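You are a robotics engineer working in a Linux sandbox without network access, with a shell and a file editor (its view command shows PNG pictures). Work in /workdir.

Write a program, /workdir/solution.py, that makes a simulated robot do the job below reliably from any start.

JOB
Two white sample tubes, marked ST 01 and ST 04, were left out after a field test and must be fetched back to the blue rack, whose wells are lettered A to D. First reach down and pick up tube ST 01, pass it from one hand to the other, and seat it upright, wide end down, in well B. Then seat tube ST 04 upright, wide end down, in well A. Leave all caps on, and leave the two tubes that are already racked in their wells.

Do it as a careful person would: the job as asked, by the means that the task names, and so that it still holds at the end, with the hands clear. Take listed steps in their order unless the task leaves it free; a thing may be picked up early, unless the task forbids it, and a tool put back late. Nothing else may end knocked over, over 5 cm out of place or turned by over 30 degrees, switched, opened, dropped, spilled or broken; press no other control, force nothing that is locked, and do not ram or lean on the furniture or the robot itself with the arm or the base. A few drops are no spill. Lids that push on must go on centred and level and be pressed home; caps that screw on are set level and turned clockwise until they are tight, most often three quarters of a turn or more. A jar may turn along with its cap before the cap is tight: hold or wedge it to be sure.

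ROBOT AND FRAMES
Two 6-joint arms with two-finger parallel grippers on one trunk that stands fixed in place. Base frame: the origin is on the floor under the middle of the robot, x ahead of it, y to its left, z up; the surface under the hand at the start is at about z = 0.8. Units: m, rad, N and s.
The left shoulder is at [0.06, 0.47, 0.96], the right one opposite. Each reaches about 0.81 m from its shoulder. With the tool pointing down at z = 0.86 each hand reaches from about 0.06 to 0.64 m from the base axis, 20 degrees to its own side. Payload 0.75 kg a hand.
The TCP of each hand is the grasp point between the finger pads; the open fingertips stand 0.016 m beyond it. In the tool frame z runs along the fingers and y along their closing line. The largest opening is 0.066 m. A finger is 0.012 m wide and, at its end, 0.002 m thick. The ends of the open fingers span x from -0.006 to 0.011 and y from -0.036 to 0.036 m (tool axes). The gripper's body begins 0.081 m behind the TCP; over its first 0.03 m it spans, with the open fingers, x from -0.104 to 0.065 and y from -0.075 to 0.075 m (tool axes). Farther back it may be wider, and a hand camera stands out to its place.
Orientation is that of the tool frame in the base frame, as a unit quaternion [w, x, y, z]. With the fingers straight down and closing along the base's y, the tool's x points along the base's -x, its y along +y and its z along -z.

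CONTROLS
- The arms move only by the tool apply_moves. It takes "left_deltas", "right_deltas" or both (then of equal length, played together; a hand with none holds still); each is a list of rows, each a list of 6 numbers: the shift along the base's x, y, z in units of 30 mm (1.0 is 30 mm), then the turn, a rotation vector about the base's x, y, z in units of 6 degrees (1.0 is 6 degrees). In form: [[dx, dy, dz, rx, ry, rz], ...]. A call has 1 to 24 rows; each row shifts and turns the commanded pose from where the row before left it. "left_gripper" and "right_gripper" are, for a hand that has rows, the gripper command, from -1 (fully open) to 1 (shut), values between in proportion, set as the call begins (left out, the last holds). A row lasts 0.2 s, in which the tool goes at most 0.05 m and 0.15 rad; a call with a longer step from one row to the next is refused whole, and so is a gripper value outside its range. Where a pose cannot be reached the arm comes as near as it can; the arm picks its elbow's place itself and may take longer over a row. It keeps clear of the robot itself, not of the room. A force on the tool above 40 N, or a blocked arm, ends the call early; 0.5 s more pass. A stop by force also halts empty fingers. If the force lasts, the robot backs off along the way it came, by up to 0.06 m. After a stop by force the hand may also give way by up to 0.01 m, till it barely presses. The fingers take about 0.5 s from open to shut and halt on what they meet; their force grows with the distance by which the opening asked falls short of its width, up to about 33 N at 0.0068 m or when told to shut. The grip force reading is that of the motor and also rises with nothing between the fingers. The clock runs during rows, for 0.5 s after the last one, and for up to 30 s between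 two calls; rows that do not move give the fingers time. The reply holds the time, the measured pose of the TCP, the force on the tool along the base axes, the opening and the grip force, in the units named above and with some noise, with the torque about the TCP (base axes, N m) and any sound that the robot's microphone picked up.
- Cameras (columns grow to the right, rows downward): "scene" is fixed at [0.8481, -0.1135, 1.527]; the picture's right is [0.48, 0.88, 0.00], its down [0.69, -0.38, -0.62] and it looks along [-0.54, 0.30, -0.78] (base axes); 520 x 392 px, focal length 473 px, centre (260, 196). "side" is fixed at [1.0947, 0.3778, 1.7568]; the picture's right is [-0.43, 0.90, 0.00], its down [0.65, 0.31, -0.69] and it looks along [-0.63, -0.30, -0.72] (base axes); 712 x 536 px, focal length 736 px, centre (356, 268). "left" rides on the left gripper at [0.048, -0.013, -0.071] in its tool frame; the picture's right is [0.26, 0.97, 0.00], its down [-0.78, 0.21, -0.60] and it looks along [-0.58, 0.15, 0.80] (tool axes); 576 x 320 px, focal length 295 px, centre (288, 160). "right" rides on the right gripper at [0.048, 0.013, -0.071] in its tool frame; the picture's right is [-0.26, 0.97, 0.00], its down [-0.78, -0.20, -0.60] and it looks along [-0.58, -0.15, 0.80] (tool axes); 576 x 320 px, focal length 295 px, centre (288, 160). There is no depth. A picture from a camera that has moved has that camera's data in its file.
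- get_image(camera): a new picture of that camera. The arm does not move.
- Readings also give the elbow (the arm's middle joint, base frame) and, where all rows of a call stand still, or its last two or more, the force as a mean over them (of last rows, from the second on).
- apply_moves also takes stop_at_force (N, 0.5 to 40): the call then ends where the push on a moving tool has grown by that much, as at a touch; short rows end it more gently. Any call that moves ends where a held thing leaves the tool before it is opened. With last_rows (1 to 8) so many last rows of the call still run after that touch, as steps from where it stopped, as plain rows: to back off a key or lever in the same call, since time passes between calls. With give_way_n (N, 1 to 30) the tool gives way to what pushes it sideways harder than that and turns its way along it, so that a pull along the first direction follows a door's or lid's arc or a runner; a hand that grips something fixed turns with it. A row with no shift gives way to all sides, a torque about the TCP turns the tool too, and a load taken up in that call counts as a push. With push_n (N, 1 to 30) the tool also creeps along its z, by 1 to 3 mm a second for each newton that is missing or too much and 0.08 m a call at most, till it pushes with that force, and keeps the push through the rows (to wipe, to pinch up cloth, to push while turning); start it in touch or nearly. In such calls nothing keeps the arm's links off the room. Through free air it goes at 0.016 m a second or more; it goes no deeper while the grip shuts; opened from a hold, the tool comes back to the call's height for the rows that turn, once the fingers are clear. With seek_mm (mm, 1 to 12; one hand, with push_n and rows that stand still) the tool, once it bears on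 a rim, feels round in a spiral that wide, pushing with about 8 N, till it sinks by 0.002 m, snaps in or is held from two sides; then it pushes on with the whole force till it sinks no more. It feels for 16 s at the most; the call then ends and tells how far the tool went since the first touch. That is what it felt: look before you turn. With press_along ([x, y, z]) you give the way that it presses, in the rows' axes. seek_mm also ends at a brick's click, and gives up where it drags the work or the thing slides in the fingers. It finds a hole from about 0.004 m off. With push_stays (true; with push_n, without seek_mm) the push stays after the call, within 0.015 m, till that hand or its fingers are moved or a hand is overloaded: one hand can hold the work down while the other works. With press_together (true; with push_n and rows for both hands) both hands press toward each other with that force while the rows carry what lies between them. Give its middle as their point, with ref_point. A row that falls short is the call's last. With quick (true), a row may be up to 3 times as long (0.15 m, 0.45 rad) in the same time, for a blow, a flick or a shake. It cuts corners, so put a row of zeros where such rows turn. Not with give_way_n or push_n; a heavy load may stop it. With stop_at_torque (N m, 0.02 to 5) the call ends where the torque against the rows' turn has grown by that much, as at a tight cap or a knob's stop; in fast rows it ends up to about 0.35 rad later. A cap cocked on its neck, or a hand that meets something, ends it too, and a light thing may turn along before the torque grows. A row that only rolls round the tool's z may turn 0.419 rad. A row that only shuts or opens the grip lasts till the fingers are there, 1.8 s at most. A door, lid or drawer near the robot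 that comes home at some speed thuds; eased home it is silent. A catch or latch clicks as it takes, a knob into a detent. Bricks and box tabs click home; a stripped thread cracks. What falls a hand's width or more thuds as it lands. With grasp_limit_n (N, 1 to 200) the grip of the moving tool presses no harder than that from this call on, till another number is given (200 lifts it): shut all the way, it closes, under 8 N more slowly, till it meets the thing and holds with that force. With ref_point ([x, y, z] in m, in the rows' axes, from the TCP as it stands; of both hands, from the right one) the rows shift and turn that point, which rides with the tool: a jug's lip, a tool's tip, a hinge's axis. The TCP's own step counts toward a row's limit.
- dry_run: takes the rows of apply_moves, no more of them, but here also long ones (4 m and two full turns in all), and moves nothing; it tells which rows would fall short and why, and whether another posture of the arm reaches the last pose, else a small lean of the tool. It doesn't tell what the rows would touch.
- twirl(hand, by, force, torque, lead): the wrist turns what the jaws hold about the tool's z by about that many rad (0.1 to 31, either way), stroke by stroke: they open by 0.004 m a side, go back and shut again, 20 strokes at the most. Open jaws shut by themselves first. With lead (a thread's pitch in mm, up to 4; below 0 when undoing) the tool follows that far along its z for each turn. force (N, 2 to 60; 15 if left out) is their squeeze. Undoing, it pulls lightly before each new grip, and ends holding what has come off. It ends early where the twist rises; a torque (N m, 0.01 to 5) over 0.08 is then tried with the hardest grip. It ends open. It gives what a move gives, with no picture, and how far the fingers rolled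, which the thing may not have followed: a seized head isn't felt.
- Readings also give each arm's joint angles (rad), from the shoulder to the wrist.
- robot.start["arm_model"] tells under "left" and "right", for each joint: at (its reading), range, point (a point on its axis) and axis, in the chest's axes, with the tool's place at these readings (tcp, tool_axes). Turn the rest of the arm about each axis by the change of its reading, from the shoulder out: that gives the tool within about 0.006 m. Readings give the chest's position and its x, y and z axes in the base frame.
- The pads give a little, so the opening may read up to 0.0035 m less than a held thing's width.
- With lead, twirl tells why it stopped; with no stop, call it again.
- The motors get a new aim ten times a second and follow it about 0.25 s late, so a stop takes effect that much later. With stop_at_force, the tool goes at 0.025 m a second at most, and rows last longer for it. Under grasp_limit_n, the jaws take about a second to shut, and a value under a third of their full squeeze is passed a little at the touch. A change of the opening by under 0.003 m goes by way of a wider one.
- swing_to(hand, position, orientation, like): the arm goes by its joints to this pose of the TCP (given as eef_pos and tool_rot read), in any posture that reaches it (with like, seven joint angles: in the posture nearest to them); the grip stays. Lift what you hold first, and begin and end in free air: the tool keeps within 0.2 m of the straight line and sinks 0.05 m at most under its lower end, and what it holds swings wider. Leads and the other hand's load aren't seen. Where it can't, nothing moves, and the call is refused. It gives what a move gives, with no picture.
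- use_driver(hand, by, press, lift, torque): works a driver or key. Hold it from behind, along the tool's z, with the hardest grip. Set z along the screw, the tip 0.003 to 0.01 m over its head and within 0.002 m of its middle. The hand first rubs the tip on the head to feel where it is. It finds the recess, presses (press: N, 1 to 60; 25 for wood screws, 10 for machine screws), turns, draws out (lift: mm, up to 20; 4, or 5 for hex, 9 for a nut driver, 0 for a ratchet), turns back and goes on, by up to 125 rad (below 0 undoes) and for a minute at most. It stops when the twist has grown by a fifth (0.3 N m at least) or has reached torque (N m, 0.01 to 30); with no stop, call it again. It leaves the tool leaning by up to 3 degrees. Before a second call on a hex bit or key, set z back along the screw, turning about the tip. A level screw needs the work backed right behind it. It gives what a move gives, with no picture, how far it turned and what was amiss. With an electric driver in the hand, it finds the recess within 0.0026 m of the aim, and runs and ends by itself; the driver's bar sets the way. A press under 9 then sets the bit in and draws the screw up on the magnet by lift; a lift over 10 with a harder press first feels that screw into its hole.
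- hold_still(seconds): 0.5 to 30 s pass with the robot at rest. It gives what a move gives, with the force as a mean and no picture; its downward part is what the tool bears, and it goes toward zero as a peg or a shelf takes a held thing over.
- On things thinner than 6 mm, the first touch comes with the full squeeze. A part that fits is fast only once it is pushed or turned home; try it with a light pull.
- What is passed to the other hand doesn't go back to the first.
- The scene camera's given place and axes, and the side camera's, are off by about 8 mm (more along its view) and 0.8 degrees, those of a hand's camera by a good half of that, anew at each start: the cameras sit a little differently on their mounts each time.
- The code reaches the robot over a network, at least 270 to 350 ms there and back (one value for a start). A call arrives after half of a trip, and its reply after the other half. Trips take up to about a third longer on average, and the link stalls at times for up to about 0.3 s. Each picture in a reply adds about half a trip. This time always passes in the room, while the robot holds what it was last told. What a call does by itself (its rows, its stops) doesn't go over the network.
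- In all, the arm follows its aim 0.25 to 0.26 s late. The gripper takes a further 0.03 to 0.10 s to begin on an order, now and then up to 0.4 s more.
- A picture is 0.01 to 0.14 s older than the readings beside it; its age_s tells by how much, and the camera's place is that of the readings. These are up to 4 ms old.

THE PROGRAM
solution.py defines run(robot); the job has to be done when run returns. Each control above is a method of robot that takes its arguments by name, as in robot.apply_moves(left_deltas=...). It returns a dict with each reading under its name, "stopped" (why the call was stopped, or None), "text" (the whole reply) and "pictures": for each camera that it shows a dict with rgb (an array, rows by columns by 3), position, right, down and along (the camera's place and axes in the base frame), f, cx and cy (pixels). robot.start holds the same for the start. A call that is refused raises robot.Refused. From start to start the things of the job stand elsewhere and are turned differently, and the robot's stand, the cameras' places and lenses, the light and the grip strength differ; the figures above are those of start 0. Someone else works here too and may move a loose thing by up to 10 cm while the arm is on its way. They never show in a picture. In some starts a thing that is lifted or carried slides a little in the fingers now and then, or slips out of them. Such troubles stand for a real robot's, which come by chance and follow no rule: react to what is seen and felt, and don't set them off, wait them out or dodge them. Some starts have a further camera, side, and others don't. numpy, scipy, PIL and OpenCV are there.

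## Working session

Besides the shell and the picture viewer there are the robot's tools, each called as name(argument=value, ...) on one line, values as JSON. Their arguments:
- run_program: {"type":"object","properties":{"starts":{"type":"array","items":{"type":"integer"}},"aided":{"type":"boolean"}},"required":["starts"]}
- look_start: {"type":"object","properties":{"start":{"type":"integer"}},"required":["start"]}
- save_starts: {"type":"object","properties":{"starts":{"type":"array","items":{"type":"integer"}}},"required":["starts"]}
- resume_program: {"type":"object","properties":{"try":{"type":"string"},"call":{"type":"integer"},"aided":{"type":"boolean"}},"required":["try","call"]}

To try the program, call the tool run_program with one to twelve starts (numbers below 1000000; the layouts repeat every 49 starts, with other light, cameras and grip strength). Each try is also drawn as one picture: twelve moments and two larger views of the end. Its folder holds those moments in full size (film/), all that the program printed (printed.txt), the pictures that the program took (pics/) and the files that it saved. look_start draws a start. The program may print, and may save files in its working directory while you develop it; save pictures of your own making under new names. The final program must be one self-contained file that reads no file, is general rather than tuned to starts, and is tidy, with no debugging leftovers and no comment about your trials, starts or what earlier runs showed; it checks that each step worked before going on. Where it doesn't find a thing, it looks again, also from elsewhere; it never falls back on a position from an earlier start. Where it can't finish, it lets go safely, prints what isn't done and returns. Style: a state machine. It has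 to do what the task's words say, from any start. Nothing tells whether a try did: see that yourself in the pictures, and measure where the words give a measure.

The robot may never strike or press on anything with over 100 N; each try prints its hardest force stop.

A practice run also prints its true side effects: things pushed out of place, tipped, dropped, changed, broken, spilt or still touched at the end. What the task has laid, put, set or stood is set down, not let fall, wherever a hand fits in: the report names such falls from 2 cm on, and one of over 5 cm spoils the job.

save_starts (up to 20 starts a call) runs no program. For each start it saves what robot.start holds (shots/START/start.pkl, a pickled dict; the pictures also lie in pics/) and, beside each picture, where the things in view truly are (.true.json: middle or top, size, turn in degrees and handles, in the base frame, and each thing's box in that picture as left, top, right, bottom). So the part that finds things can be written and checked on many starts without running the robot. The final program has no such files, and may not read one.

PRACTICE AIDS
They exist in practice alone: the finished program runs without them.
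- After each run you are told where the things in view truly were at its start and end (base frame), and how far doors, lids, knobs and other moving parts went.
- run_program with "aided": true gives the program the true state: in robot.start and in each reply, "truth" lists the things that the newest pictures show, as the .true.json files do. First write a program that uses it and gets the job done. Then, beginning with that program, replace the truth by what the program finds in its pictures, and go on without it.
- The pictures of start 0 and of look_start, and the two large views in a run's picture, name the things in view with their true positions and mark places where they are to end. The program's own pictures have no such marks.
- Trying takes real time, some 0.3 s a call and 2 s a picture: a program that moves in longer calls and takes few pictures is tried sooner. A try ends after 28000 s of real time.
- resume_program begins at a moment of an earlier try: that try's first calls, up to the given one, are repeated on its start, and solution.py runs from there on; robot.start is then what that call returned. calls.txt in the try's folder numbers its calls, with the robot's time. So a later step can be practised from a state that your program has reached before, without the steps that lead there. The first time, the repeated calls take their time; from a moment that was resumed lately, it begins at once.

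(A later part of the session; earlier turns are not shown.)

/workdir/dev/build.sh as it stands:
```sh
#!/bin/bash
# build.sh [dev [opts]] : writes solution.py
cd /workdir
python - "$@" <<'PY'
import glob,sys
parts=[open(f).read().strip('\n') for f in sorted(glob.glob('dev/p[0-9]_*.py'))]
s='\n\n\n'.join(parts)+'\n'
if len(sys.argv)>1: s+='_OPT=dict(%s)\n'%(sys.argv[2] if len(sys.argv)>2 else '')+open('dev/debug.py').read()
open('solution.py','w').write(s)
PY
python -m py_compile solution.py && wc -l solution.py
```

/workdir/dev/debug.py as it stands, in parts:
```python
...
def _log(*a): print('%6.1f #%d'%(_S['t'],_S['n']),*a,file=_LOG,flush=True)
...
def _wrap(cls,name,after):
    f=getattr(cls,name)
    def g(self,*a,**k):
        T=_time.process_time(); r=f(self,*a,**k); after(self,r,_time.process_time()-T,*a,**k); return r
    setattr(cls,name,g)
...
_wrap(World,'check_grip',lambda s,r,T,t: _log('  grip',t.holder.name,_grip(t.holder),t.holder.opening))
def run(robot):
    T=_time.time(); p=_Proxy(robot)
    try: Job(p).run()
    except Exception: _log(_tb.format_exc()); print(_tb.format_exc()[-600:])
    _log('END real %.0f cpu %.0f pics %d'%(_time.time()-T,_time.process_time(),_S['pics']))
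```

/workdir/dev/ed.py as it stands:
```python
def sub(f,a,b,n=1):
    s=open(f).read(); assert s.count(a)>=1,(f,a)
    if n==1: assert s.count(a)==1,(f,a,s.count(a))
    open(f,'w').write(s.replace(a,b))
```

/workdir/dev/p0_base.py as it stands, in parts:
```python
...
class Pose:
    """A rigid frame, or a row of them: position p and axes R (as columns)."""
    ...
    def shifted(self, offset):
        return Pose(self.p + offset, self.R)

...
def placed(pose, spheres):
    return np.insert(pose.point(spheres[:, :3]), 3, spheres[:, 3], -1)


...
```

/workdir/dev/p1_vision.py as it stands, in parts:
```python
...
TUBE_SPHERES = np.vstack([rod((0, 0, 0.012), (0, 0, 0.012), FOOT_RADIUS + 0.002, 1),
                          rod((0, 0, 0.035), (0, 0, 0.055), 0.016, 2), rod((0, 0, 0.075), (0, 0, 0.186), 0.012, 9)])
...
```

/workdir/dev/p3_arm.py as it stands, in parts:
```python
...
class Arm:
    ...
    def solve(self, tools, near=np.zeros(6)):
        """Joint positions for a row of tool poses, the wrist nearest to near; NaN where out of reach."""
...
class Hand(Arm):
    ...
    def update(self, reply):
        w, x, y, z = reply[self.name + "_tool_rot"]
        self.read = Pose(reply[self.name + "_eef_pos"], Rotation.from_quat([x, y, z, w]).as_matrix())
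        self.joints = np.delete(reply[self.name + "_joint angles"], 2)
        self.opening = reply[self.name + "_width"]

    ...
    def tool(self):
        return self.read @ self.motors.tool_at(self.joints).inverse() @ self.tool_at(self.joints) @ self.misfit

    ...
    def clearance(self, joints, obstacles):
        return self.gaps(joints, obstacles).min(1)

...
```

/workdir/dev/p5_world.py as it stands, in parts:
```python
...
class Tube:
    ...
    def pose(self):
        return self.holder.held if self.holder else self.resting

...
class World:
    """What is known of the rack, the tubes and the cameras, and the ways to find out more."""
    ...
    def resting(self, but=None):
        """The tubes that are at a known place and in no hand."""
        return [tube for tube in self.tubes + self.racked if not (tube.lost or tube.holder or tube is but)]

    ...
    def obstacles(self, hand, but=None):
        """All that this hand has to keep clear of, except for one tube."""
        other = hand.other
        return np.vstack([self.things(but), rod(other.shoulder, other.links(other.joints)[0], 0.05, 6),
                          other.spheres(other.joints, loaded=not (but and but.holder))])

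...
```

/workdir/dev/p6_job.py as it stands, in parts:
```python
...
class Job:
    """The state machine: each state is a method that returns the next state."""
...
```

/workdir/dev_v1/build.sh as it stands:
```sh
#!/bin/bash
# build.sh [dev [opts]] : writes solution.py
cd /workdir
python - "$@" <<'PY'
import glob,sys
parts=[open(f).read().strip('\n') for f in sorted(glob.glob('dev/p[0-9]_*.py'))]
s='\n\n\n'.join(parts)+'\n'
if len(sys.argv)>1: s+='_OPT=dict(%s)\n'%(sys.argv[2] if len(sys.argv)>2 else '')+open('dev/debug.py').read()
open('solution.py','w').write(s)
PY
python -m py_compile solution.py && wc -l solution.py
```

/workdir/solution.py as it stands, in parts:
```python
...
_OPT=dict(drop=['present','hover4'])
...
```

run_program(starts=[1,5,8,10], aided=true)

```text
start 1: the program ran to its end; ended at 374 s after 249 calls; force stops 0; side effects: none; picture: runs/019_start1/film.png
truly, at the start (base frame, m): sample tube middle [0.577, 0.164, 0.895], turned 166.0 degrees; rack well B top [0.534, -0.082, 0.808], turned -90.0 degrees; sample tube middle [0.355, 0.085, 0.895], turned 123.0 degrees; rack well A top [0.534, -0.016, 0.808], turned -90.0 degrees; tube cap middle [0.355, 0.085, 0.986], turned 123.0 degrees; tube cap middle [0.534, -0.148, 0.995], turned -80.0 degrees; tube cap middle [0.534, -0.214, 0.995], turned -105.0 degrees; sample tube middle [0.534, -0.148, 0.903], turned -80.0 degrees; sample tube middle [0.534, -0.214, 0.903], turned -105.0 degrees; blue tube rack middle [0.53, -0.115, 0.819], turned -90.0 degrees; tube cap middle [0.577, 0.164, 0.986], turned 166.0 degrees; crust crumb middle [0.505, 0.209, 0.804], turned -71.0 degrees; crust crumb middle [0.519, 0.237, 0.804], turned -37.0 degrees; crust crumb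 middle [0.555, 0.197, 0.803], turned 88.0 degrees; crust crumb middle [0.564, 0.212, 0.803], turned 82.0 degrees; crust crumb middle [0.614, 0.138, 0.803], turned -87.0 degrees
truly, at the end (base frame, m): sample tube middle [0.535, -0.081, 0.903], turned 11.0 degrees; rack well B top [0.534, -0.082, 0.808], turned -90.0 degrees; sample tube middle [0.532, -0.018, 0.903], turned 102.0 degrees; rack well A top [0.534, -0.016, 0.808], turned -90.0 degrees; tube cap middle [0.534, -0.214, 0.995], turned -105.0 degrees; tube cap middle [0.534, -0.148, 0.995], turned -80.0 degrees; sample tube middle [0.534, -0.214, 0.903], turned -105.0 degrees; tube cap middle [0.535, -0.081, 0.995], turned 11.0 degrees; sample tube middle [0.534, -0.148, 0.903], turned -80.0 degrees; crust crumb middle [0.505, 0.209, 0.804], turned -71.0 degrees; grey rock core middle [0.545, -0.551, 0.809], turned -90.0 degrees; brown rock core middle [0.545, -0.591, 0.809], turned -90.0 degrees; tube cap middle [0.532, -0.018, 0.995], turned 102.0 degrees; crust crumb middle [0.584, 0.248, 0.804], turned 28.0 degrees; white core tray middle [0.545, -0.59, 0.806], turned -90.0 degrees; crust crumb middle [0.564, 0.212, 0.803], turned 82.0 degrees
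truly, parts that move: tester power switch turns from 0 (shut) to 18 (open) degrees: -0 at the start, -0 to -0 on the way, -0 at the end
Could not hold the tube out to the other hand: the tube has left the left hand
Could not bring the tube over its well: the tube has left the left hand
Both tubes are seated in their wells.

start 5: the program ran to its end; ended at 434 s after 293 calls; force stops 1, the hardest at 40 N; side effects: none; picture: runs/019_start5/film.png
truly, at the start (base frame, m): sample tube middle [0.631, 0.284, 0.895], turned 175.0 degrees; rack well B top [0.584, -0.082, 0.808], turned -90.0 degrees; sample tube middle [0.483, 0.167, 0.895], turned -134.0 degrees; rack well A top [0.584, -0.016, 0.808], turned -90.0 degrees; tube cap middle [0.584, -0.148, 0.995], turned -80.0 degrees; tube cap middle [0.483, 0.167, 0.986], turned -134.0 degrees; sample tube middle [0.584, -0.148, 0.903], turned -80.0 degrees; tube cap middle [0.584, -0.214, 0.995], turned -105.0 degrees; blue tube rack middle [0.58, -0.115, 0.819], turned -90.0 degrees; sample tube middle [0.584, -0.214, 0.903], turned -105.0 degrees; crust crumb middle [0.555, 0.209, 0.804], turned -71.0 degrees; gravel stone middle [0.537, 0.776, 0.805], turned 44.0 degrees; pebble middle [0.546, 0.813, 0.804], turned -47.0 degrees; gravel stone middle [0.543, 0.839, 0.805], turned -20.0 degrees; gravel stone middle [0.536, 0.866, 0.804], turned 48.0 degrees; crust crumb middle [0.569, 0.237, 0.804], turned -37.0 degrees
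truly, at the end (base frame, m): sample tube middle [0.586, -0.081, 0.903], turned 3.0 degrees; rack well B top [0.584, -0.082, 0.808], turned -90.0 degrees; sample tube middle [0.584, -0.018, 0.903], turned -175.0 degrees; rack well A top [0.584, -0.016, 0.808], turned -90.0 degrees; tube cap middle [0.584, -0.214, 0.995], turned -105.0 degrees; tube cap middle [0.584, -0.148, 0.995], turned -80.0 degrees; sample tube middle [0.584, -0.214, 0.903], turned -105.0 degrees; crust crumb middle [0.607, 0.365, 0.804], turned -38.0 degrees; crust crumb middle [0.604, 0.321, 0.804], turned 0.0 degrees; tube cap middle [0.586, -0.081, 0.995], turned 3.0 degrees; crust crumb middle [0.569, 0.237, 0.804], turned -37.0 degrees; sample tube middle [0.584, -0.148, 0.903], turned -80.0 degrees; crust crumb middle [0.555, 0.209, 0.804], turned -71.0 degrees; grey rock core middle [0.595, -0.551, 0.809], turned -90.0 degrees; crust crumb middle [0.616, 0.543, 0.804], turned -83.0 degrees; crust crumb middle [0.634, 0.248, 0.804], turned 28.0 degrees
Could not hold the tube out to the other hand: the tube has left the left hand
Could not bring the tube over its well: the tube has left the left hand
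Both tubes are seated in their wells.

start 8: the program ran to its end; ended at 540 s after 329 calls; force stops 0; side effects: crumb was pushed out of place; picture: runs/019_start8/film.png
truly, at the start (base frame, m): sample tube middle [0.635, 0.196, 0.895], turned -86.0 degrees; rack well B top [0.534, -0.082, 0.808], turned -90.0 degrees; sample tube middle [0.435, 0.148, 0.895], turned 39.0 degrees; rack well A top [0.534, -0.016, 0.808], turned -90.0 degrees; tube cap middle [0.435, 0.148, 0.986], turned 39.0 degrees; tube cap middle [0.534, -0.148, 0.995], turned -80.0 degrees; tube cap middle [0.534, -0.214, 0.995], turned -105.0 degrees; crust crumb middle [0.505, 0.209, 0.804], turned -71.0 degrees; tube cap middle [0.635, 0.196, 0.986], turned -86.0 degrees; crust crumb middle [0.519, 0.237, 0.804], turned -37.0 degrees; sample tube middle [0.534, -0.148, 0.903], turned -80.0 degrees; crust crumb middle [0.555, 0.197, 0.803], turned 88.0 degrees; crust crumb middle [0.554, 0.321, 0.804], turned 0.0 degrees; crust crumb middle [0.564, 0.212, 0.803], turned 82.0 degrees; sample tube middle [0.534, -0.214, 0.903], turned -105.0 degrees; crust crumb middle [0.557, 0.365, 0.804], turned -38.0 degrees
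truly, at the end (base frame, m): sample tube middle [0.533, -0.081, 0.903], turned 171.0 degrees; rack well B top [0.534, -0.082, 0.808], turned -90.0 degrees; sample tube middle [0.532, -0.016, 0.903], turned -9.0 degrees; rack well A top [0.534, -0.016, 0.808], turned -90.0 degrees; tube cap middle [0.534, -0.214, 0.995], turned -105.0 degrees; tube cap middle [0.534, -0.148, 0.995], turned -80.0 degrees; sample tube middle [0.534, -0.214, 0.903], turned -105.0 degrees; tube cap middle [0.533, -0.081, 0.995], turned 171.0 degrees; crust crumb middle [0.557, 0.365, 0.804], turned -38.0 degrees; crust crumb middle [0.554, 0.321, 0.804], turned 0.0 degrees; sample tube middle [0.534, -0.148, 0.903], turned -80.0 degrees; crust crumb middle [0.519, 0.237, 0.804], turned -37.0 degrees; crust crumb middle [0.505, 0.209, 0.804], turned -71.0 degrees; grey rock core middle [0.545, -0.551, 0.809], turned -90.0 degrees; crust crumb middle [0.588, 0.254, 0.803], turned -10.0 degrees; brown rock core middle [0.545, -0.591, 0.809], turned -90.0 degrees
Could not hold the tube out to the other hand: the tube has left the left hand
Could not bring the tube over its well: the tube has left the left hand
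Both tubes are seated in their wells.

start 10: the program ran to its end; ended at 428 s after 278 calls; force stops 0; side effects: none; picture: runs/019_start10/film.png
truly, at the start (base frame, m): sample tube middle [0.497, 0.234, 0.895], turned 90.0 degrees; rack well B top [0.534, -0.132, 0.808], turned -90.0 degrees; sample tube middle [0.339, 0.079, 0.895], turned -44.0 degrees; rack well A top [0.534, -0.066, 0.808], turned -90.0 degrees; tube cap middle [0.339, 0.079, 0.986], turned -44.0 degrees; tube cap middle [0.497, 0.234, 0.986], turned 90.0 degrees; tube cap middle [0.534, -0.198, 0.995], turned -80.0 degrees; crust crumb middle [0.505, 0.159, 0.804], turned -71.0 degrees; crust crumb middle [0.519, 0.187, 0.804], turned -37.0 degrees; tube cap middle [0.534, -0.264, 0.995], turned -105.0 degrees; sample tube middle [0.534, -0.198, 0.903], turned -80.0 degrees; crust crumb middle [0.554, 0.271, 0.804], turned 0.0 degrees; crust crumb middle [0.564, 0.162, 0.803], turned 82.0 degrees; blue tube rack middle [0.53, -0.165, 0.819], turned -90.0 degrees; crust crumb middle [0.557, 0.315, 0.804], turned -38.0 degrees; crust crumb middle [0.584, 0.198, 0.804], turned 28.0 degrees
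truly, at the end (base frame, m): sample tube middle [0.537, -0.133, 0.903], turned -97.0 degrees; rack well B top [0.534, -0.132, 0.808], turned -90.0 degrees; sample tube middle [0.534, -0.067, 0.903], turned -92.0 degrees; rack well A top [0.534, -0.066, 0.808], turned -90.0 degrees; tube cap middle [0.534, -0.264, 0.995], turned -105.0 degrees; tube cap middle [0.534, -0.198, 0.995], turned -80.0 degrees; sample tube middle [0.534, -0.264, 0.903], turned -105.0 degrees; tube cap middle [0.537, -0.133, 0.995], turned -97.0 degrees; sample tube middle [0.534, -0.198, 0.903], turned -80.0 degrees; tube cap middle [0.534, -0.067, 0.995], turned -92.0 degrees; crust crumb middle [0.557, 0.315, 0.804], turned -38.0 degrees; crust crumb middle [0.554, 0.271, 0.804], turned 0.0 degrees; crust crumb middle [0.519, 0.187, 0.804], turned -37.0 degrees; blue tube rack middle [0.53, -0.165, 0.819], turned -90.0 degrees; crust crumb middle [0.505, 0.159, 0.804], turned -71.0 degrees; grey rock core middle [0.545, -0.601, 0.809], turned -90.0 degrees
truly, parts that move: tester power switch turns from 0 (shut) to 18 (open) degrees: -0 at the start, -0 to -0 on the way, -0 at the end
Could not hold the tube out to the other hand: the tube has left the left hand
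Could not bring the tube over its well: the tube has left the left hand
Both tubes are seated in their wells.
```

```bash
cd /workdir; grep -B14 -A6 STOPPED runs/019_start5/log.txt | cut -c1-190; echo; grep -E "==|SETB|stock|TEST|closed" runs/019_start8/log.txt | cut -c1-230 | head -32
```

```text
 278.8 #191   error left [28.1, 20.7, -8.5] [4.3, 4.6, 1.7] misfit [-2.4, -0.6, -2.0]
 281.7 #192   glided left lead [-0.0, -0.4, -0.5, -0.0, -0.3, 0.2] miss [-0.2, 0.9, 1.5] [-0.3, -0.1, 0.4]
 281.7 #193   track 33 l ('like 0.43 13/16', [1.0, -0.5, 1.8], [0.4, -0.3, -0.0])
 281.7 #193   error left [27.2, 20.9, -10.2] [3.9, 4.2, 1.7] misfit [-0.3, -0.4, -1.5]
 281.7 #193   glided left lead [-0.0, -0.4, -0.5, -0.0, -0.3, 0.2] miss [1.3, 0.9, 1.6] [0.0, 0.4, 0.4]
 284.7 #194   closed left 0.0145
 284.7 #194 == LIFT left ST 04
 288.6 #196   glided left lead [0.1, -2.3, -0.8, 0.1, -0.4, -0.0] miss [0.4, 0.6, -0.1] [-0.1, -0.1, -0.2]
 288.6 #197   truth new [([0.483, 0.166, 0.946], 1)]
 288.6 #198   track 34 FF ('like 0.92 69/76', [0.3, -1.5, 0.4], [-0.7, -0.2, -0.0])
 288.6 #198   error left [26.4, 18.0, -9.9] [3.7, 3.8, 1.2] misfit [-0.8, -0.8, -0.3]
 288.6 #198   grip left h 123.6 off [4.1, -0.4] pitch 21.7 roll 0.0 0.0145
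 288.6 #198 == HOVER left ST 04
 288.6 #198 TEST DROP
 294.8 #199 STOPPED stopped in row 17 (left hand): the force on the tool passed its limit at 40 N (the readings are from after the stop); the commanded pose is now the measured one
 297.0 #200 !! SETBACK the tube has left the left hand
 297.0 #200 == DRAW_BACK left ST 04
 297.0 #200   glided left lead [0.0, 0.0, 0.0, 0.0, 0.0, 0.0] miss [0.0, 0.0, 0.0] [0.0, 0.0, 0.0]
 300.1 #201   glided right lead [-0.7, -0.7, -0.4, 0.7, 0.3, -0.9] miss [0.0, 0.0, 0.0] [0.0, 0.0, 0.0]
 300.1 #201 == SURVEY left ST 04
 300.1 #203   rack F (93, 108, [0.1, -0.3, 0.6])

   0.0 #0 == SURVEY None None
   0.0 #2   stock [ 0.544 -0.123  0.8  ] [(None, [0.443, 0.14, 0.8], [0.0, 0.0, 1.0]), (None, [0.643, 0.189, 0.8], [0.0, 0.0, 1.0])] [([0.635, 0.196, 0.895], 0), ([0.435, 0.148, 0.895], 0)]
   0.0 #2 == IDENTIFY None None
   0.0 #6 == CHOOSE None None
  20.0 #9 == REACH left ST 01
  32.8 #19 == GRASP left ST 01
  43.9 #27   closed left 0.0136
  43.9 #27 == LIFT left ST 01
  47.6 #31 == PRESENT left ST 01
  47.6 #31 TEST DROP
  55.6 #33 !! SETBACK the tube has left the left hand
  55.6 #33 == DRAW_BACK left ST 01
  57.5 #34 == SURVEY left ST 01
  83.5 #47   stock [ 0.544 -0.123  0.8  ] [('ST 04', [0.443, 0.14, 0.8], [0.0, 0.0, 1.0]), ('ST 01', [0.634, 0.227, 0.818], [-0.73, 0.68, -0.06])] [([0.555, 0.298, 0.816], 93), ([0.435, 0.148, 0.895], 0)]
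  83.5 #47 == CHOOSE left ST 01
  83.5 #47 == REACH left ST 01
 117.3 #58 == GRASP left ST 01
 126.8 #65   closed left 0.0169
 126.8 #65 == LIFT left ST 01
 130.9 #69 == PUT_DOWN left ST 01
 169.5 #91 == DRAW_BACK left ST 01
 173.7 #92 == SURVEY left ST 01
 173.7 #94   stock [ 0.544 -0.123  0.8  ] [('ST 04', [0.443, 0.14, 0.8], [0.0, 0.0, 1.0]), ('ST 01', [0.359, 0.006, 0.801], [-0.01, 0.02, 1.0])] [([0.348, 0.017, 0.895], 0), ([0.435, 0.148, 0.895], 0)]
 173.7 #94 == CHOOSE left ST 01
 187.8 #97 == REACH right ST 01
 204.0 #107 == GRASP right ST 01
 216.7 #116   closed right 0.0133
 216.7 #116 == LIFT right ST 01
 218.9 #119 == PRESENT right ST 01
 230.9 #125 == REACH left ST 01
 241.7 #131 == GRASP left ST 01
 252.4 #138   closed left 0.016
```

```bash
cd /workdir; grep -E "==|error left|stock" runs/019_start5/log.txt | sed -e 's/ misfit/ m/' | awk '/error/{e=$0; n++; next} {if(n) print e; n=0; print}' | grep -E "error|stock|GRASP|ALIGN" | cut -c1-200 | head -40
```

```text
   0.0 #2   stock [ 0.595 -0.111  0.8  ] [(None, [0.642, 0.289, 0.8], [0.0, 0.0, 1.0]), (None, [0.494, 0.171, 0.8], [0.0, 0.0, 1.0])] [([0.631, 0.284, 0.895], 0), ([0.483, 0.167, 0.895], 0)]
  19.4 #15   error left [11.8, 8.4, -1.5] [-0.7, 4.3, -2.0] m [-3.2, -0.2, 0.8]
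  34.6 #24   error left [13.6, 7.9, -2.7] [-1.4, 4.2, -2.6] m [-2.8, -0.7, 0.7]
  42.6 #29 == GRASP left ST 01
  49.3 #35   error left [23.0, 22.5, -11.2] [1.9, 3.8, 2.0] m [0.4, -0.2, -0.6]
  54.7 #39   error left [24.6, 19.6, -8.1] [1.3, 3.8, 1.6] m [-2.1, -0.4, 0.4]
  65.0 #44   stock [ 0.595 -0.111  0.8  ] [('ST 01', [0.651, 0.279, 0.8], [0.0, 0.0, 1.0]), ('ST 04', [0.494, 0.171, 0.8], [0.0, 0.0, 1.0])] [([0.63, 0.283, 0.895], 0), ([0.483, 0.167, 0.895], 0)]
  84.4 #52   error left [22.7, -0.9, -2.7] [-1.4, 4.1, -2.6] m [-1.9, -0.9, -0.7]
  96.9 #60 == GRASP left ST 01
 104.9 #67   error left [32.5, 13.1, -11.0] [1.4, 2.4, 1.5] m [-1.3, -0.1, -1.8]
 115.9 #75   error left [23.2, 20.6, -9.8] [0.8, 2.2, 1.3] m [0.7, 2.8, -8.2]
 128.6 #88   error left [40.4, 22.1, -9.0] [2.6, 0.4, 1.1] m [-1.2, 4.2, -2.8]
 140.1 #93 == GRASP right ST 01
 192.7 #127   error left [17.2, 13.6, -1.3] [0.2, 3.8, -3.6] m [1.0, -1.3, -0.4]
 192.7 #127 == ALIGN right ST 01
 208.4 #141   error left [15.8, 13.9, -1.8] [-0.0, 3.8, -3.2] m [1.5, -1.6, 0.6]
 226.8 #156   error left [14.8, 13.3, -2.0] [0.1, 3.6, -3.2] m [1.1, -2.5, 1.0]
 241.0 #166   error left [15.1, 14.0, -2.3] [-0.1, 3.7, -3.1] m [1.8, -2.0, 1.2]
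 262.1 #179   error left [14.6, 9.9, -0.2] [-1.4, 4.7, -3.3] m [-1.0, -1.9, 3.7]
 273.6 #186 == GRASP left ST 04
 281.7 #193   error left [27.2, 20.9, -10.2] [3.9, 4.2, 1.7] m [-0.3, -0.4, -1.5]
 288.6 #198   error left [26.4, 18.0, -9.9] [3.7, 3.8, 1.2] m [-0.8, -0.8, -0.3]
 300.1 #203   stock [ 0.595 -0.111  0.8  ] [('ST 01', [0.595, -0.078, 0.808], [0.0, 0.0, 1.0]), ('ST 04', [0.5, 0.158, 0.8], [0.0, 0.0, 1.0])] [([0.484, 0.166, 0.895], 0)]
 316.7 #211   error left [17.8, -1.1, -1.5] [-0.5, 4.5, -3.0] m [-2.1, -0.7, -0.5]
 328.7 #218 == GRASP left ST 04
 336.6 #225   error left [34.8, 9.5, -11.0] [3.0, 2.5, 1.8] m [-0.1, -0.1, -0.6]
 342.5 #229   error left [29.9, 19.6, -11.2] [2.3, 2.5, 1.6] m [1.1, 3.7, -6.4]
 350.5 #235   error left [15.7, 10.3, 0.7] [-0.4, 0.1, -3.6] m [2.2, -0.6, -3.4]
 363.7 #243 == ALIGN left ST 04
 390.9 #268   error left [20.1, 10.2, 7.8] [-2.0, -0.4, -2.8] m [0.4, -0.3, -0.6]
 403.0 #278   error left [23.0, 9.4, 10.1] [-1.6, -0.1, -2.4] m [-0.3, 0.3, 0.1]
```

```bash
cd /workdir/dev; python - <<'E'
from ed import sub
sub('debug.py','''def run(robot):
''','''if _OPT.get('blind'):
    _sta=standing_tubes
    def standing_tubes(v):
        r=_sta(v) if v.hand or _S.get('found') else []
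        v.hand and _log('  standing',v.hand.name,[(np.round(f.pose.p[:2],3).tolist(),round(f.merit,2)) for f in r]); return r
    _wrap(World,'survey',lambda s,r,T: _S.update(found=1))
if _OPT.get('move'):
    _MV={'ST 01':1,'ST 04':1}; _br=World.bring
    def _bring(self,hand,tool):
        j=_S['job']; t=j.tube
        if not hand.load and not t.holder and _MV.pop(t.name,0):
            g=np.random.default_rng(int(abs(t.pose.p[0])*1e5))
            for _ in range(50):
                a=g.uniform(0,7); d=g.uniform(.02,.1)*np.array([np.cos(a),np.sin(a),0]); q=hand.solve(Pose(tool.p[None]+d,tool.R))
                if np.isfinite(q).all() and hand.clearance(q,self.obstacles(hand,t))[0]>.03: break
            _log('TEST MOVE',np.round(-d,3)); t.resting=t.resting.shifted(d); j.stance=j.stance.shifted(d); tool=tool.shifted(d)
            if _OPT['move']>1:
                w=self.watch; self.watch=lambda:None
                try:
                    if hand.clearance(q,placed(t.pose.shifted(-d),TUBE_SPHERES))[0]>.03: return _br(self,hand,tool)
                finally: self.watch=w
        return _br(self,hand,tool)
    World.bring=_bring
def run(robot):
''')
sub('debug.py','try: Job(p).run()',"try: _S['job']=Job(p); _S['job'].run()")
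E
./build.sh dev "blind=1,move=2,noside=1"
```

```text
2095 solution.py
```

run_program(starts=[2,4,6,9], aided=true)

```text
start 2: the program ran to its end; ended at 456 s after 248 calls; force stops 0; side effects: none; picture: runs/020_start2/film.png
truly, at the start (base frame, m): sample tube middle [0.539, 0.145, 0.895], turned 32.0 degrees; rack well B top [0.534, -0.082, 0.808], turned -90.0 degrees; sample tube middle [0.466, 0.069, 0.895], turned -77.0 degrees; rack well A top [0.534, -0.016, 0.808], turned -90.0 degrees; tube cap middle [0.464, 0.069, 0.987], turned -77.0 degrees; tube cap middle [0.534, -0.148, 0.995], turned -80.0 degrees; tube cap middle [0.534, -0.214, 0.995], turned -105.0 degrees; tube cap middle [0.539, 0.145, 0.986], turned 32.0 degrees; sample tube middle [0.534, -0.148, 0.903], turned -80.0 degrees; sample tube middle [0.534, -0.214, 0.903], turned -105.0 degrees; blue tube rack middle [0.53, -0.115, 0.819], turned -90.0 degrees; crust crumb middle [0.505, 0.209, 0.804], turned -71.0 degrees; crust crumb middle [0.519, 0.237, 0.804], turned -37.0 degrees; crust crumb middle [0.584, 0.248, 0.804], turned 28.0 degrees; crust crumb middle [0.554, 0.321, 0.804], turned 0.0 degrees; crust crumb middle [0.677, 0.041, 0.803], turned 41.0 degrees
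truly, at the end (base frame, m): sample tube middle [0.534, -0.08, 0.903], turned -109.0 degrees; rack well B top [0.534, -0.082, 0.808], turned -90.0 degrees; sample tube middle [0.534, -0.018, 0.903], turned -134.0 degrees; rack well A top [0.534, -0.016, 0.808], turned -90.0 degrees; tube cap middle [0.534, -0.214, 0.995], turned -105.0 degrees; tube cap middle [0.534, -0.148, 0.995], turned -80.0 degrees; sample tube middle [0.534, -0.214, 0.903], turned -105.0 degrees; tube cap middle [0.534, -0.08, 0.995], turned -109.0 degrees; crust crumb middle [0.519, 0.237, 0.804], turned -37.0 degrees; sample tube middle [0.534, -0.148, 0.903], turned -80.0 degrees; grey rock core middle [0.545, -0.551, 0.809], turned -90.0 degrees; crust crumb middle [0.584, 0.248, 0.804], turned 28.0 degrees; brown rock core middle [0.545, -0.591, 0.809], turned -90.0 degrees; white core tray middle [0.545, -0.59, 0.806], turned -90.0 degrees; tube cap middle [0.534, -0.018, 0.995], turned -134.0 degrees; cream rock core middle [0.545, -0.631, 0.809], turned -90.0 degrees
truly, parts that move: tester power switch turns from 0 (shut) to 18 (open) degrees: -0 at the start, -0 to -0 on the way, -0 at the end; green test button slides from 0 (shut) to 4 (open) mm: -0 at the start, -0 to -0 on the way, -0 at the end; tester lid turns from 0 (shut) to 100 (open) degrees: -0 at the start, -0 to -0 on the way, -0 at the end
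Could not find the rack and the tubes: a tube is not to be seen
Could not grasp the tube: something is no longer in its place
Could not grasp the tube: something is no longer in its place
Both tubes are seated in their wells.

start 4: the program ran to its end; ended at 1292 s after 837 calls; force stops 0; side effects: none; picture: runs/020_start4/film.png
truly, at the start (base frame, m): sample tube middle [0.524, 0.271, 0.895], turned -168.0 degrees; rack well B top [0.534, -0.082, 0.808], turned -90.0 degrees; sample tube middle [0.292, 0.188, 0.895], turned 36.0 degrees; rack well A top [0.534, -0.016, 0.808], turned -90.0 degrees; tube cap middle [0.292, 0.188, 0.986], turned 36.0 degrees; tube cap middle [0.524, 0.271, 0.986], turned -168.0 degrees; tube cap middle [0.534, -0.148, 0.995], turned -80.0 degrees; tube cap middle [0.534, -0.214, 0.995], turned -105.0 degrees; sample tube middle [0.534, -0.148, 0.903], turned -80.0 degrees; crust crumb middle [0.519, 0.237, 0.804], turned -37.0 degrees; crust crumb middle [0.505, 0.209, 0.804], turned -71.0 degrees; crust crumb middle [0.554, 0.321, 0.804], turned 0.0 degrees; crust crumb middle [0.557, 0.365, 0.804], turned -38.0 degrees; blue tube rack middle [0.53, -0.115, 0.819], turned -90.0 degrees; sample tube middle [0.534, -0.214, 0.903], turned -105.0 degrees; crust crumb middle [0.564, 0.212, 0.803], turned 82.0 degrees
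truly, at the end (base frame, m): sample tube middle [0.524, 0.271, 0.895], turned -168.0 degrees; rack well B top [0.534, -0.082, 0.808], turned -90.0 degrees; sample tube middle [0.292, 0.188, 0.895], turned 36.0 degrees; rack well A top [0.534, -0.016, 0.808], turned -90.0 degrees; tube cap middle [0.524, 0.271, 0.986], turned -168.0 degrees; crust crumb middle [0.519, 0.237, 0.804], turned -37.0 degrees; crust crumb middle [0.584, 0.248, 0.804], turned 28.0 degrees; crust crumb middle [0.505, 0.209, 0.804], turned -71.0 degrees; crust crumb middle [0.564, 0.212, 0.803], turned 82.0 degrees; crust crumb middle [0.555, 0.197, 0.803], turned 88.0 degrees; tube cap middle [0.292, 0.188, 0.986], turned 36.0 degrees; flat pebble middle [0.729, 0.289, 0.808], turned -107.0 degrees; crust crumb middle [0.635, 0.159, 0.801], turned 26.0 degrees; crust crumb middle [0.614, 0.138, 0.803], turned -87.0 degrees; crust crumb middle [0.769, 0.46, 0.805], turned -33.0 degrees; pebble middle [0.789, 0.304, 0.809], turned -112.0 degrees
truly, parts that move: near front castor brake turns from 0 (shut) to 22 (open) degrees: -0 at the start, -0 to -0 on the way, -0 at the end
Could not read the labels: no label could be read
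Could not read the labels: no label could be read
Could not read the labels: no label could be read
Could not read the labels: no label could be read
Could not read the labels: no label could be read
Could not read the labels: no label could be read
Could not read the labels: no label could be read
Could not read the labels: no label could be read
Could not read the labels: no label could be read
Could not read the labels: no label could be read
Could not read the labels: no label could be read
Could not read the labels: no label could be read
Could not read the labels: no label could be read
Could not read the labels: no label could be read
Could not read the labels: no label could be read
Could not read the labels: no label could be read
Could not read the labels: no label could be read
Could not read the labels: no label could be read
Could not read the labels: no label could be read
Could not read the labels: no label could be read
Not done: ST 01 is not seated in well B.
Not done: ST 04 is not seated in well A.
Not done: ST 01 has not been passed from hand to hand.

start 6: the program ran to its end; ended at 339 s after 225 calls; force stops 0; side effects: none; picture: runs/020_start6/film.png
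truly, at the start (base frame, m): sample tube middle [0.543, 0.276, 0.895], turned -87.0 degrees; rack well B top [0.584, -0.082, 0.808], turned -90.0 degrees; sample tube middle [0.421, 0.048, 0.895], turned -29.0 degrees; rack well A top [0.584, -0.016, 0.808], turned -90.0 degrees; tube cap middle [0.421, 0.048, 0.986], turned -29.0 degrees; tube cap middle [0.543, 0.276, 0.986], turned -87.0 degrees; tube cap middle [0.584, -0.148, 0.995], turned -80.0 degrees; tube cap middle [0.584, -0.214, 0.995], turned -105.0 degrees; sample tube middle [0.584, -0.148, 0.903], turned -80.0 degrees; sample tube middle [0.584, -0.214, 0.903], turned -105.0 degrees; blue tube rack middle [0.58, -0.115, 0.819], turned -90.0 degrees; crust crumb middle [0.555, 0.209, 0.804], turned -71.0 degrees; crust crumb middle [0.569, 0.237, 0.804], turned -37.0 degrees; crust crumb middle [0.605, 0.197, 0.803], turned 88.0 degrees; crust crumb middle [0.614, 0.212, 0.803], turned 82.0 degrees; crust crumb middle [0.607, 0.365, 0.804], turned -38.0 degrees
truly, at the end (base frame, m): sample tube middle [0.584, -0.083, 0.903], turned 135.0 degrees; rack well B top [0.584, -0.082, 0.808], turned -90.0 degrees; sample tube middle [0.584, -0.016, 0.903], turned -58.0 degrees; rack well A top [0.584, -0.016, 0.808], turned -90.0 degrees; tube cap middle [0.584, -0.214, 0.995], turned -105.0 degrees; tube cap middle [0.584, -0.148, 0.995], turned -80.0 degrees; sample tube middle [0.584, -0.214, 0.903], turned -105.0 degrees; tube cap middle [0.584, -0.083, 0.995], turned 135.0 degrees; crust crumb middle [0.569, 0.237, 0.804], turned -37.0 degrees; sample tube middle [0.584, -0.148, 0.903], turned -80.0 degrees; crust crumb middle [0.555, 0.209, 0.804], turned -71.0 degrees; grey rock core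 middle [0.595, -0.551, 0.809], turned -90.0 degrees; crust crumb middle [0.634, 0.248, 0.804], turned 28.0 degrees; crust crumb middle [0.614, 0.212, 0.803], turned 82.0 degrees; crust crumb middle [0.605, 0.197, 0.803], turned 88.0 degrees
Could not grasp the tube: something is no longer in its place
Could not grasp the tube: something is no longer in its place
Both tubes are seated in their wells.

start 9: the program ran to its end; ended at 1391 s after 983 calls; force stops 2, the hardest at 40 N; side effects: none; picture: runs/020_start9/film.png
truly, at the start (base frame, m): sample tube middle [0.533, 0.168, 0.895], turned -137.0 degrees; rack well B top [0.534, -0.082, 0.808], turned -90.0 degrees; sample tube middle [0.397, 0.129, 0.895], turned 73.0 degrees; rack well A top [0.534, -0.016, 0.808], turned -90.0 degrees; tube cap middle [0.397, 0.129, 0.986], turned 73.0 degrees; tube cap middle [0.533, 0.168, 0.986], turned -137.0 degrees; tube cap middle [0.534, -0.148, 0.995], turned -80.0 degrees; tube cap middle [0.534, -0.214, 0.995], turned -105.0 degrees; sample tube middle [0.534, -0.148, 0.903], turned -80.0 degrees; crust crumb middle [0.505, 0.209, 0.804], turned -71.0 degrees; sample tube middle [0.534, -0.214, 0.903], turned -105.0 degrees; crust crumb middle [0.519, 0.237, 0.804], turned -37.0 degrees; blue tube rack middle [0.53, -0.115, 0.819], turned -90.0 degrees; crust crumb middle [0.555, 0.197, 0.803], turned 88.0 degrees; crust crumb middle [0.564, 0.212, 0.803], turned 82.0 degrees; crust crumb middle [0.554, 0.321, 0.804], turned 0.0 degrees
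truly, at the end (base frame, m): sample tube middle [0.533, 0.168, 0.895], turned -137.0 degrees; rack well B top [0.534, -0.082, 0.808], turned -90.0 degrees; sample tube middle [0.397, 0.129, 0.895], turned 73.0 degrees; rack well A top [0.534, -0.016, 0.808], turned -90.0 degrees; tube cap middle [0.533, 0.168, 0.986], turned -137.0 degrees; tube cap middle [0.397, 0.129, 0.986], turned 73.0 degrees; tube cap middle [0.534, -0.148, 0.995], turned -80.0 degrees; tube cap middle [0.534, -0.214, 0.995], turned -105.0 degrees; sample tube middle [0.534, -0.148, 0.903], turned -80.0 degrees; sample tube middle [0.534, -0.214, 0.903], turned -105.0 degrees; blue tube rack middle [0.53, -0.115, 0.819], turned -90.0 degrees; crust crumb middle [0.505, 0.209, 0.804], turned -71.0 degrees; crust crumb middle [0.555, 0.197, 0.803], turned 88.0 degrees; crust crumb middle [0.519, 0.237, 0.804], turned -37.0 degrees; crust crumb middle [0.564, 0.212, 0.803], turned 82.0 degrees; crust crumb middle [0.614, 0.138, 0.803], turned -87.0 degrees
Could not read the labels: no label could be read
Could not read the labels: no label could be read
Could not read the labels: no label could be read
Could not read the labels: no label could be read
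Could not read the labels: the right arm did not arrive
Could not read the labels: the left arm did not arrive
Could not read the labels: no label could be read
Could not read the labels: no label could be read
Could not read the labels: no label could be read
Could not read the labels: no label could be read
Could not read the labels: no label could be read
Could not read the labels: no label could be read
Could not read the labels: no label could be read
Could not read the labels: no label could be read
Could not read the labels: no label could be read
Could not read the labels: no label could be read
Could not read the labels: no label could be read
Could not read the labels: no label could be read
Could not read the labels: no label could be read
Could not read the labels: no label could be read
Not done: ST 01 is not seated in well B.
Not done: ST 04 is not seated in well A.
Not done: ST 01 has not been passed from hand to hand.
```

```bash
cd /workdir; for s in 4 9 2 6; do echo "#### $s"; grep -E "standing|stock|SETB" runs/020_start$s/log.txt | head -$([ $s = 2 ] && echo 11 || echo 6) | sed -e 's/np.float64//g' -e 's/(None, //g' | cut -c1-250; done; grep -B3 -A1 STOPPED runs/020_start9/log.txt | cut -c1-170
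```

```text
#### 4
   0.0 #1   stock [ 0.538 -0.11   0.8  ] [[0.562, 0.243, 0.823], [-0.7, 0.71, -0.08]), [0.349, 0.16, 0.839], [-0.85, 0.53, 0.06])] [([0.524, 0.271, 0.895], 0), ([0.292, 0.188, 0.895], 0)]
  54.9 #40 !! SETBACK no label could be read
  59.9 #43   stock [ 0.538 -0.11   0.8  ] [[0.562, 0.243, 0.823], [-0.7, 0.71, -0.08]), [0.349, 0.16, 0.839], [-0.85, 0.53, 0.06])] [([0.524, 0.271, 0.895], 0), ([0.292, 0.188, 0.895], 0)]
 107.2 #82 !! SETBACK no label could be read
 111.1 #84   stock [ 0.538 -0.11   0.8  ] [[0.562, 0.243, 0.823], [-0.7, 0.71, -0.08]), [0.349, 0.16, 0.839], [-0.85, 0.53, 0.06])] [([0.524, 0.271, 0.895], 0), ([0.292, 0.188, 0.895], 0)]
 161.1 #123 !! SETBACK no label could be read
#### 9
  13.7 #7   stock [ 0.526 -0.109  0.8  ] [[0.412, 0.309, 0.87], [0.64, -0.76, -0.12]), [0.432, 0.103, 0.824], [-0.77, 0.6, 0.21])] [([0.533, 0.168, 0.895], 0), ([0.397, 0.129, 0.895], 0)]
  73.2 #54 !! SETBACK no label could be read
  80.4 #57   stock [ 0.526 -0.109  0.8  ] [[0.412, 0.309, 0.87], [0.64, -0.76, -0.12]), [0.432, 0.103, 0.824], [-0.77, 0.6, 0.21])] [([0.533, 0.168, 0.895], 0), ([0.397, 0.129, 0.895], 0)]
 129.2 #98 !! SETBACK no label could be read
 136.9 #101   stock [ 0.526 -0.109  0.8  ] [[0.412, 0.309, 0.87], [0.64, -0.76, -0.12]), [0.432, 0.103, 0.824], [-0.77, 0.6, 0.21])] [([0.533, 0.168, 0.895], 0), ([0.397, 0.129, 0.895], 0)]
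 189.4 #140 !! SETBACK no label could be read
#### 2
  19.8 #10   standing left []
  33.6 #14   standing right [([0.538, -0.203], (1.66))]
  46.2 #18   standing left []
  58.7 #22   standing left []
  70.2 #26   standing left [([0.527, 0.127], (1.78))]
  81.2 #30   standing right [([0.531, -0.233], (1.72))]
  92.0 #34   standing left []
 100.0 #37   standing left []
 100.0 #37 !! SETBACK a tube is not to be seen
 117.0 #43   standing left [([0.528, -0.171], (1.54)), ([0.46, 0.047], (1.63)), ([0.532, -0.245], (1.37))]
 117.0 #43   stock [ 0.53  -0.134  0.8  ] [[0.527, 0.127, 0.8], [0.0, 0.0, 1.0]), [0.46, 0.047, 0.8], [0.0, 0.0, 1.0])] [([0.539, 0.145, 0.895], 0), ([0.466, 0.069, 0.895], 1)]
#### 6
   0.0 #1   stock [ 0.59  -0.126  0.8  ] [[0.434, 0.032, 0.811], [0.02, -0.02, 1.0]), [0.551, 0.259, 0.808], [0.01, -0.02, 1.0])] [([0.543, 0.276, 0.895], 0), ([0.421, 0.048, 0.895], 0)]
  35.0 #20 !! SETBACK something is no longer in its place
  38.9 #22   stock [ 0.59  -0.126  0.8  ] [('ST 04', [0.434, 0.032, 0.811], [0.02, -0.02, 1.0]), ('ST 01', [0.545, 0.268, 0.8], [0.0, 0.0, 1.0])] [([0.543, 0.276, 0.895], 0), ([0.421, 0.048, 0.895], 0)]
 222.8 #145 !! SETBACK something is no longer in its place
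 229.0 #148   stock [ 0.59  -0.126  0.8  ] [('ST 04', [0.424, 0.038, 0.8], [0.0, 0.0, 1.0]), ('ST 01', [0.59, -0.093, 0.808], [0.0, 0.0, 1.0])] [([0.421, 0.048, 0.895], 0)]
 270.9 #200 !! SETBACK the right arm did not arrive
 270.9 #200 == DRAW_BACK None None
 271.9 #201 TEXT left hand out of reach, approached as far as the arm can: row 1 (row 1: the arm would meet the other arm; short by 0.008 m and 0.017 rad)
 274.2 #202 STOPPED stopped in row 7 (left hand): the force on the tool passed its limit at 40 N (the readings are from after the stop); the commanded pose is now the mea
 276.4 #203 TEXT right hand out of reach, approached as far as the arm can: row 7 (row 7: the arm would meet the other arm; short by 0.009 m and 0.0 rad)
--
 282.6 #212 REFUSED swing_to it found no way there; nothing moved [49.7, 13.6, 0.0, 65.3, -2.1, 83.6, 21.0]
 291.6 #213 !! SETBACK the left arm did not arrive
 291.6 #213 == DRAW_BACK None None
 293.7 #214 STOPPED stopped in row 6 (left hand): the force on the tool passed its limit at 40 N (the readings are from after the stop) (hand on the other arm); the comma
 295.3 #215   glided right lead [1.9, 0.6, -0.6, 0.7, 0.9, -2.7] miss [-3.4, 3.2, -3.5] [-0.5, 0.4, 0.5]
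```

```bash
cd /workdir; ls; ls dev; wc -l dev/p*.py; cat dev/build.sh
```

```text
__pycache__
dev
dev_v1
pics
runs
shots
solution.py
start0
__pycache__
ba.py
bench.pkl
bench.py
build.sh
debug.py
dig.py
ed.py
errs.pkl
f0.txt
f1.txt
fake.py
fake_all.txt
fits.pkl
kin.py
lib.py
m0.png
m1.png
mkbench.py
mont.py
old
p0_base.py
p1_vision.py
p2_label.py
p3_arm.py
p4_plan.py
p5_world.py
p6_job.py
rep.py
replay.py
summ.py
t1.py
t10.py
t11.py
t12.py
t13.py
t14.py
t2.py
t20.py
t21.py
t22.py
t23.py
t24.py
t25.py
t26.py
t27.py
t28.py
t29.py
t3.py
t30.py
t31.py
t32.py
t4.py
t5.py
t6.py
t7.py
t8.py
t9.py
  154 dev/p0_base.py
  523 dev/p1_vision.py
   56 dev/p2_label.py
  341 dev/p3_arm.py
  140 dev/p4_plan.py
  383 dev/p5_world.py
  373 dev/p6_job.py
 1970 total
#!/bin/bash
# build.sh [dev [opts]] : writes solution.py
cd /workdir
python - "$@" <<'PY'
import glob,sys
parts=[open(f).read().strip('\n') for f in sorted(glob.glob('dev/p[0-9]_*.py'))]
s='\n\n\n'.join(parts)+'\n'
if len(sys.argv)>1: s+='_OPT=dict(%s)\n'%(sys.argv[2] if len(sys.argv)>2 else '')+open('dev/debug.py').read()
open('solution.py','w').write(s)
PY
python -m py_compile solution.py && wc -l solution.py
```

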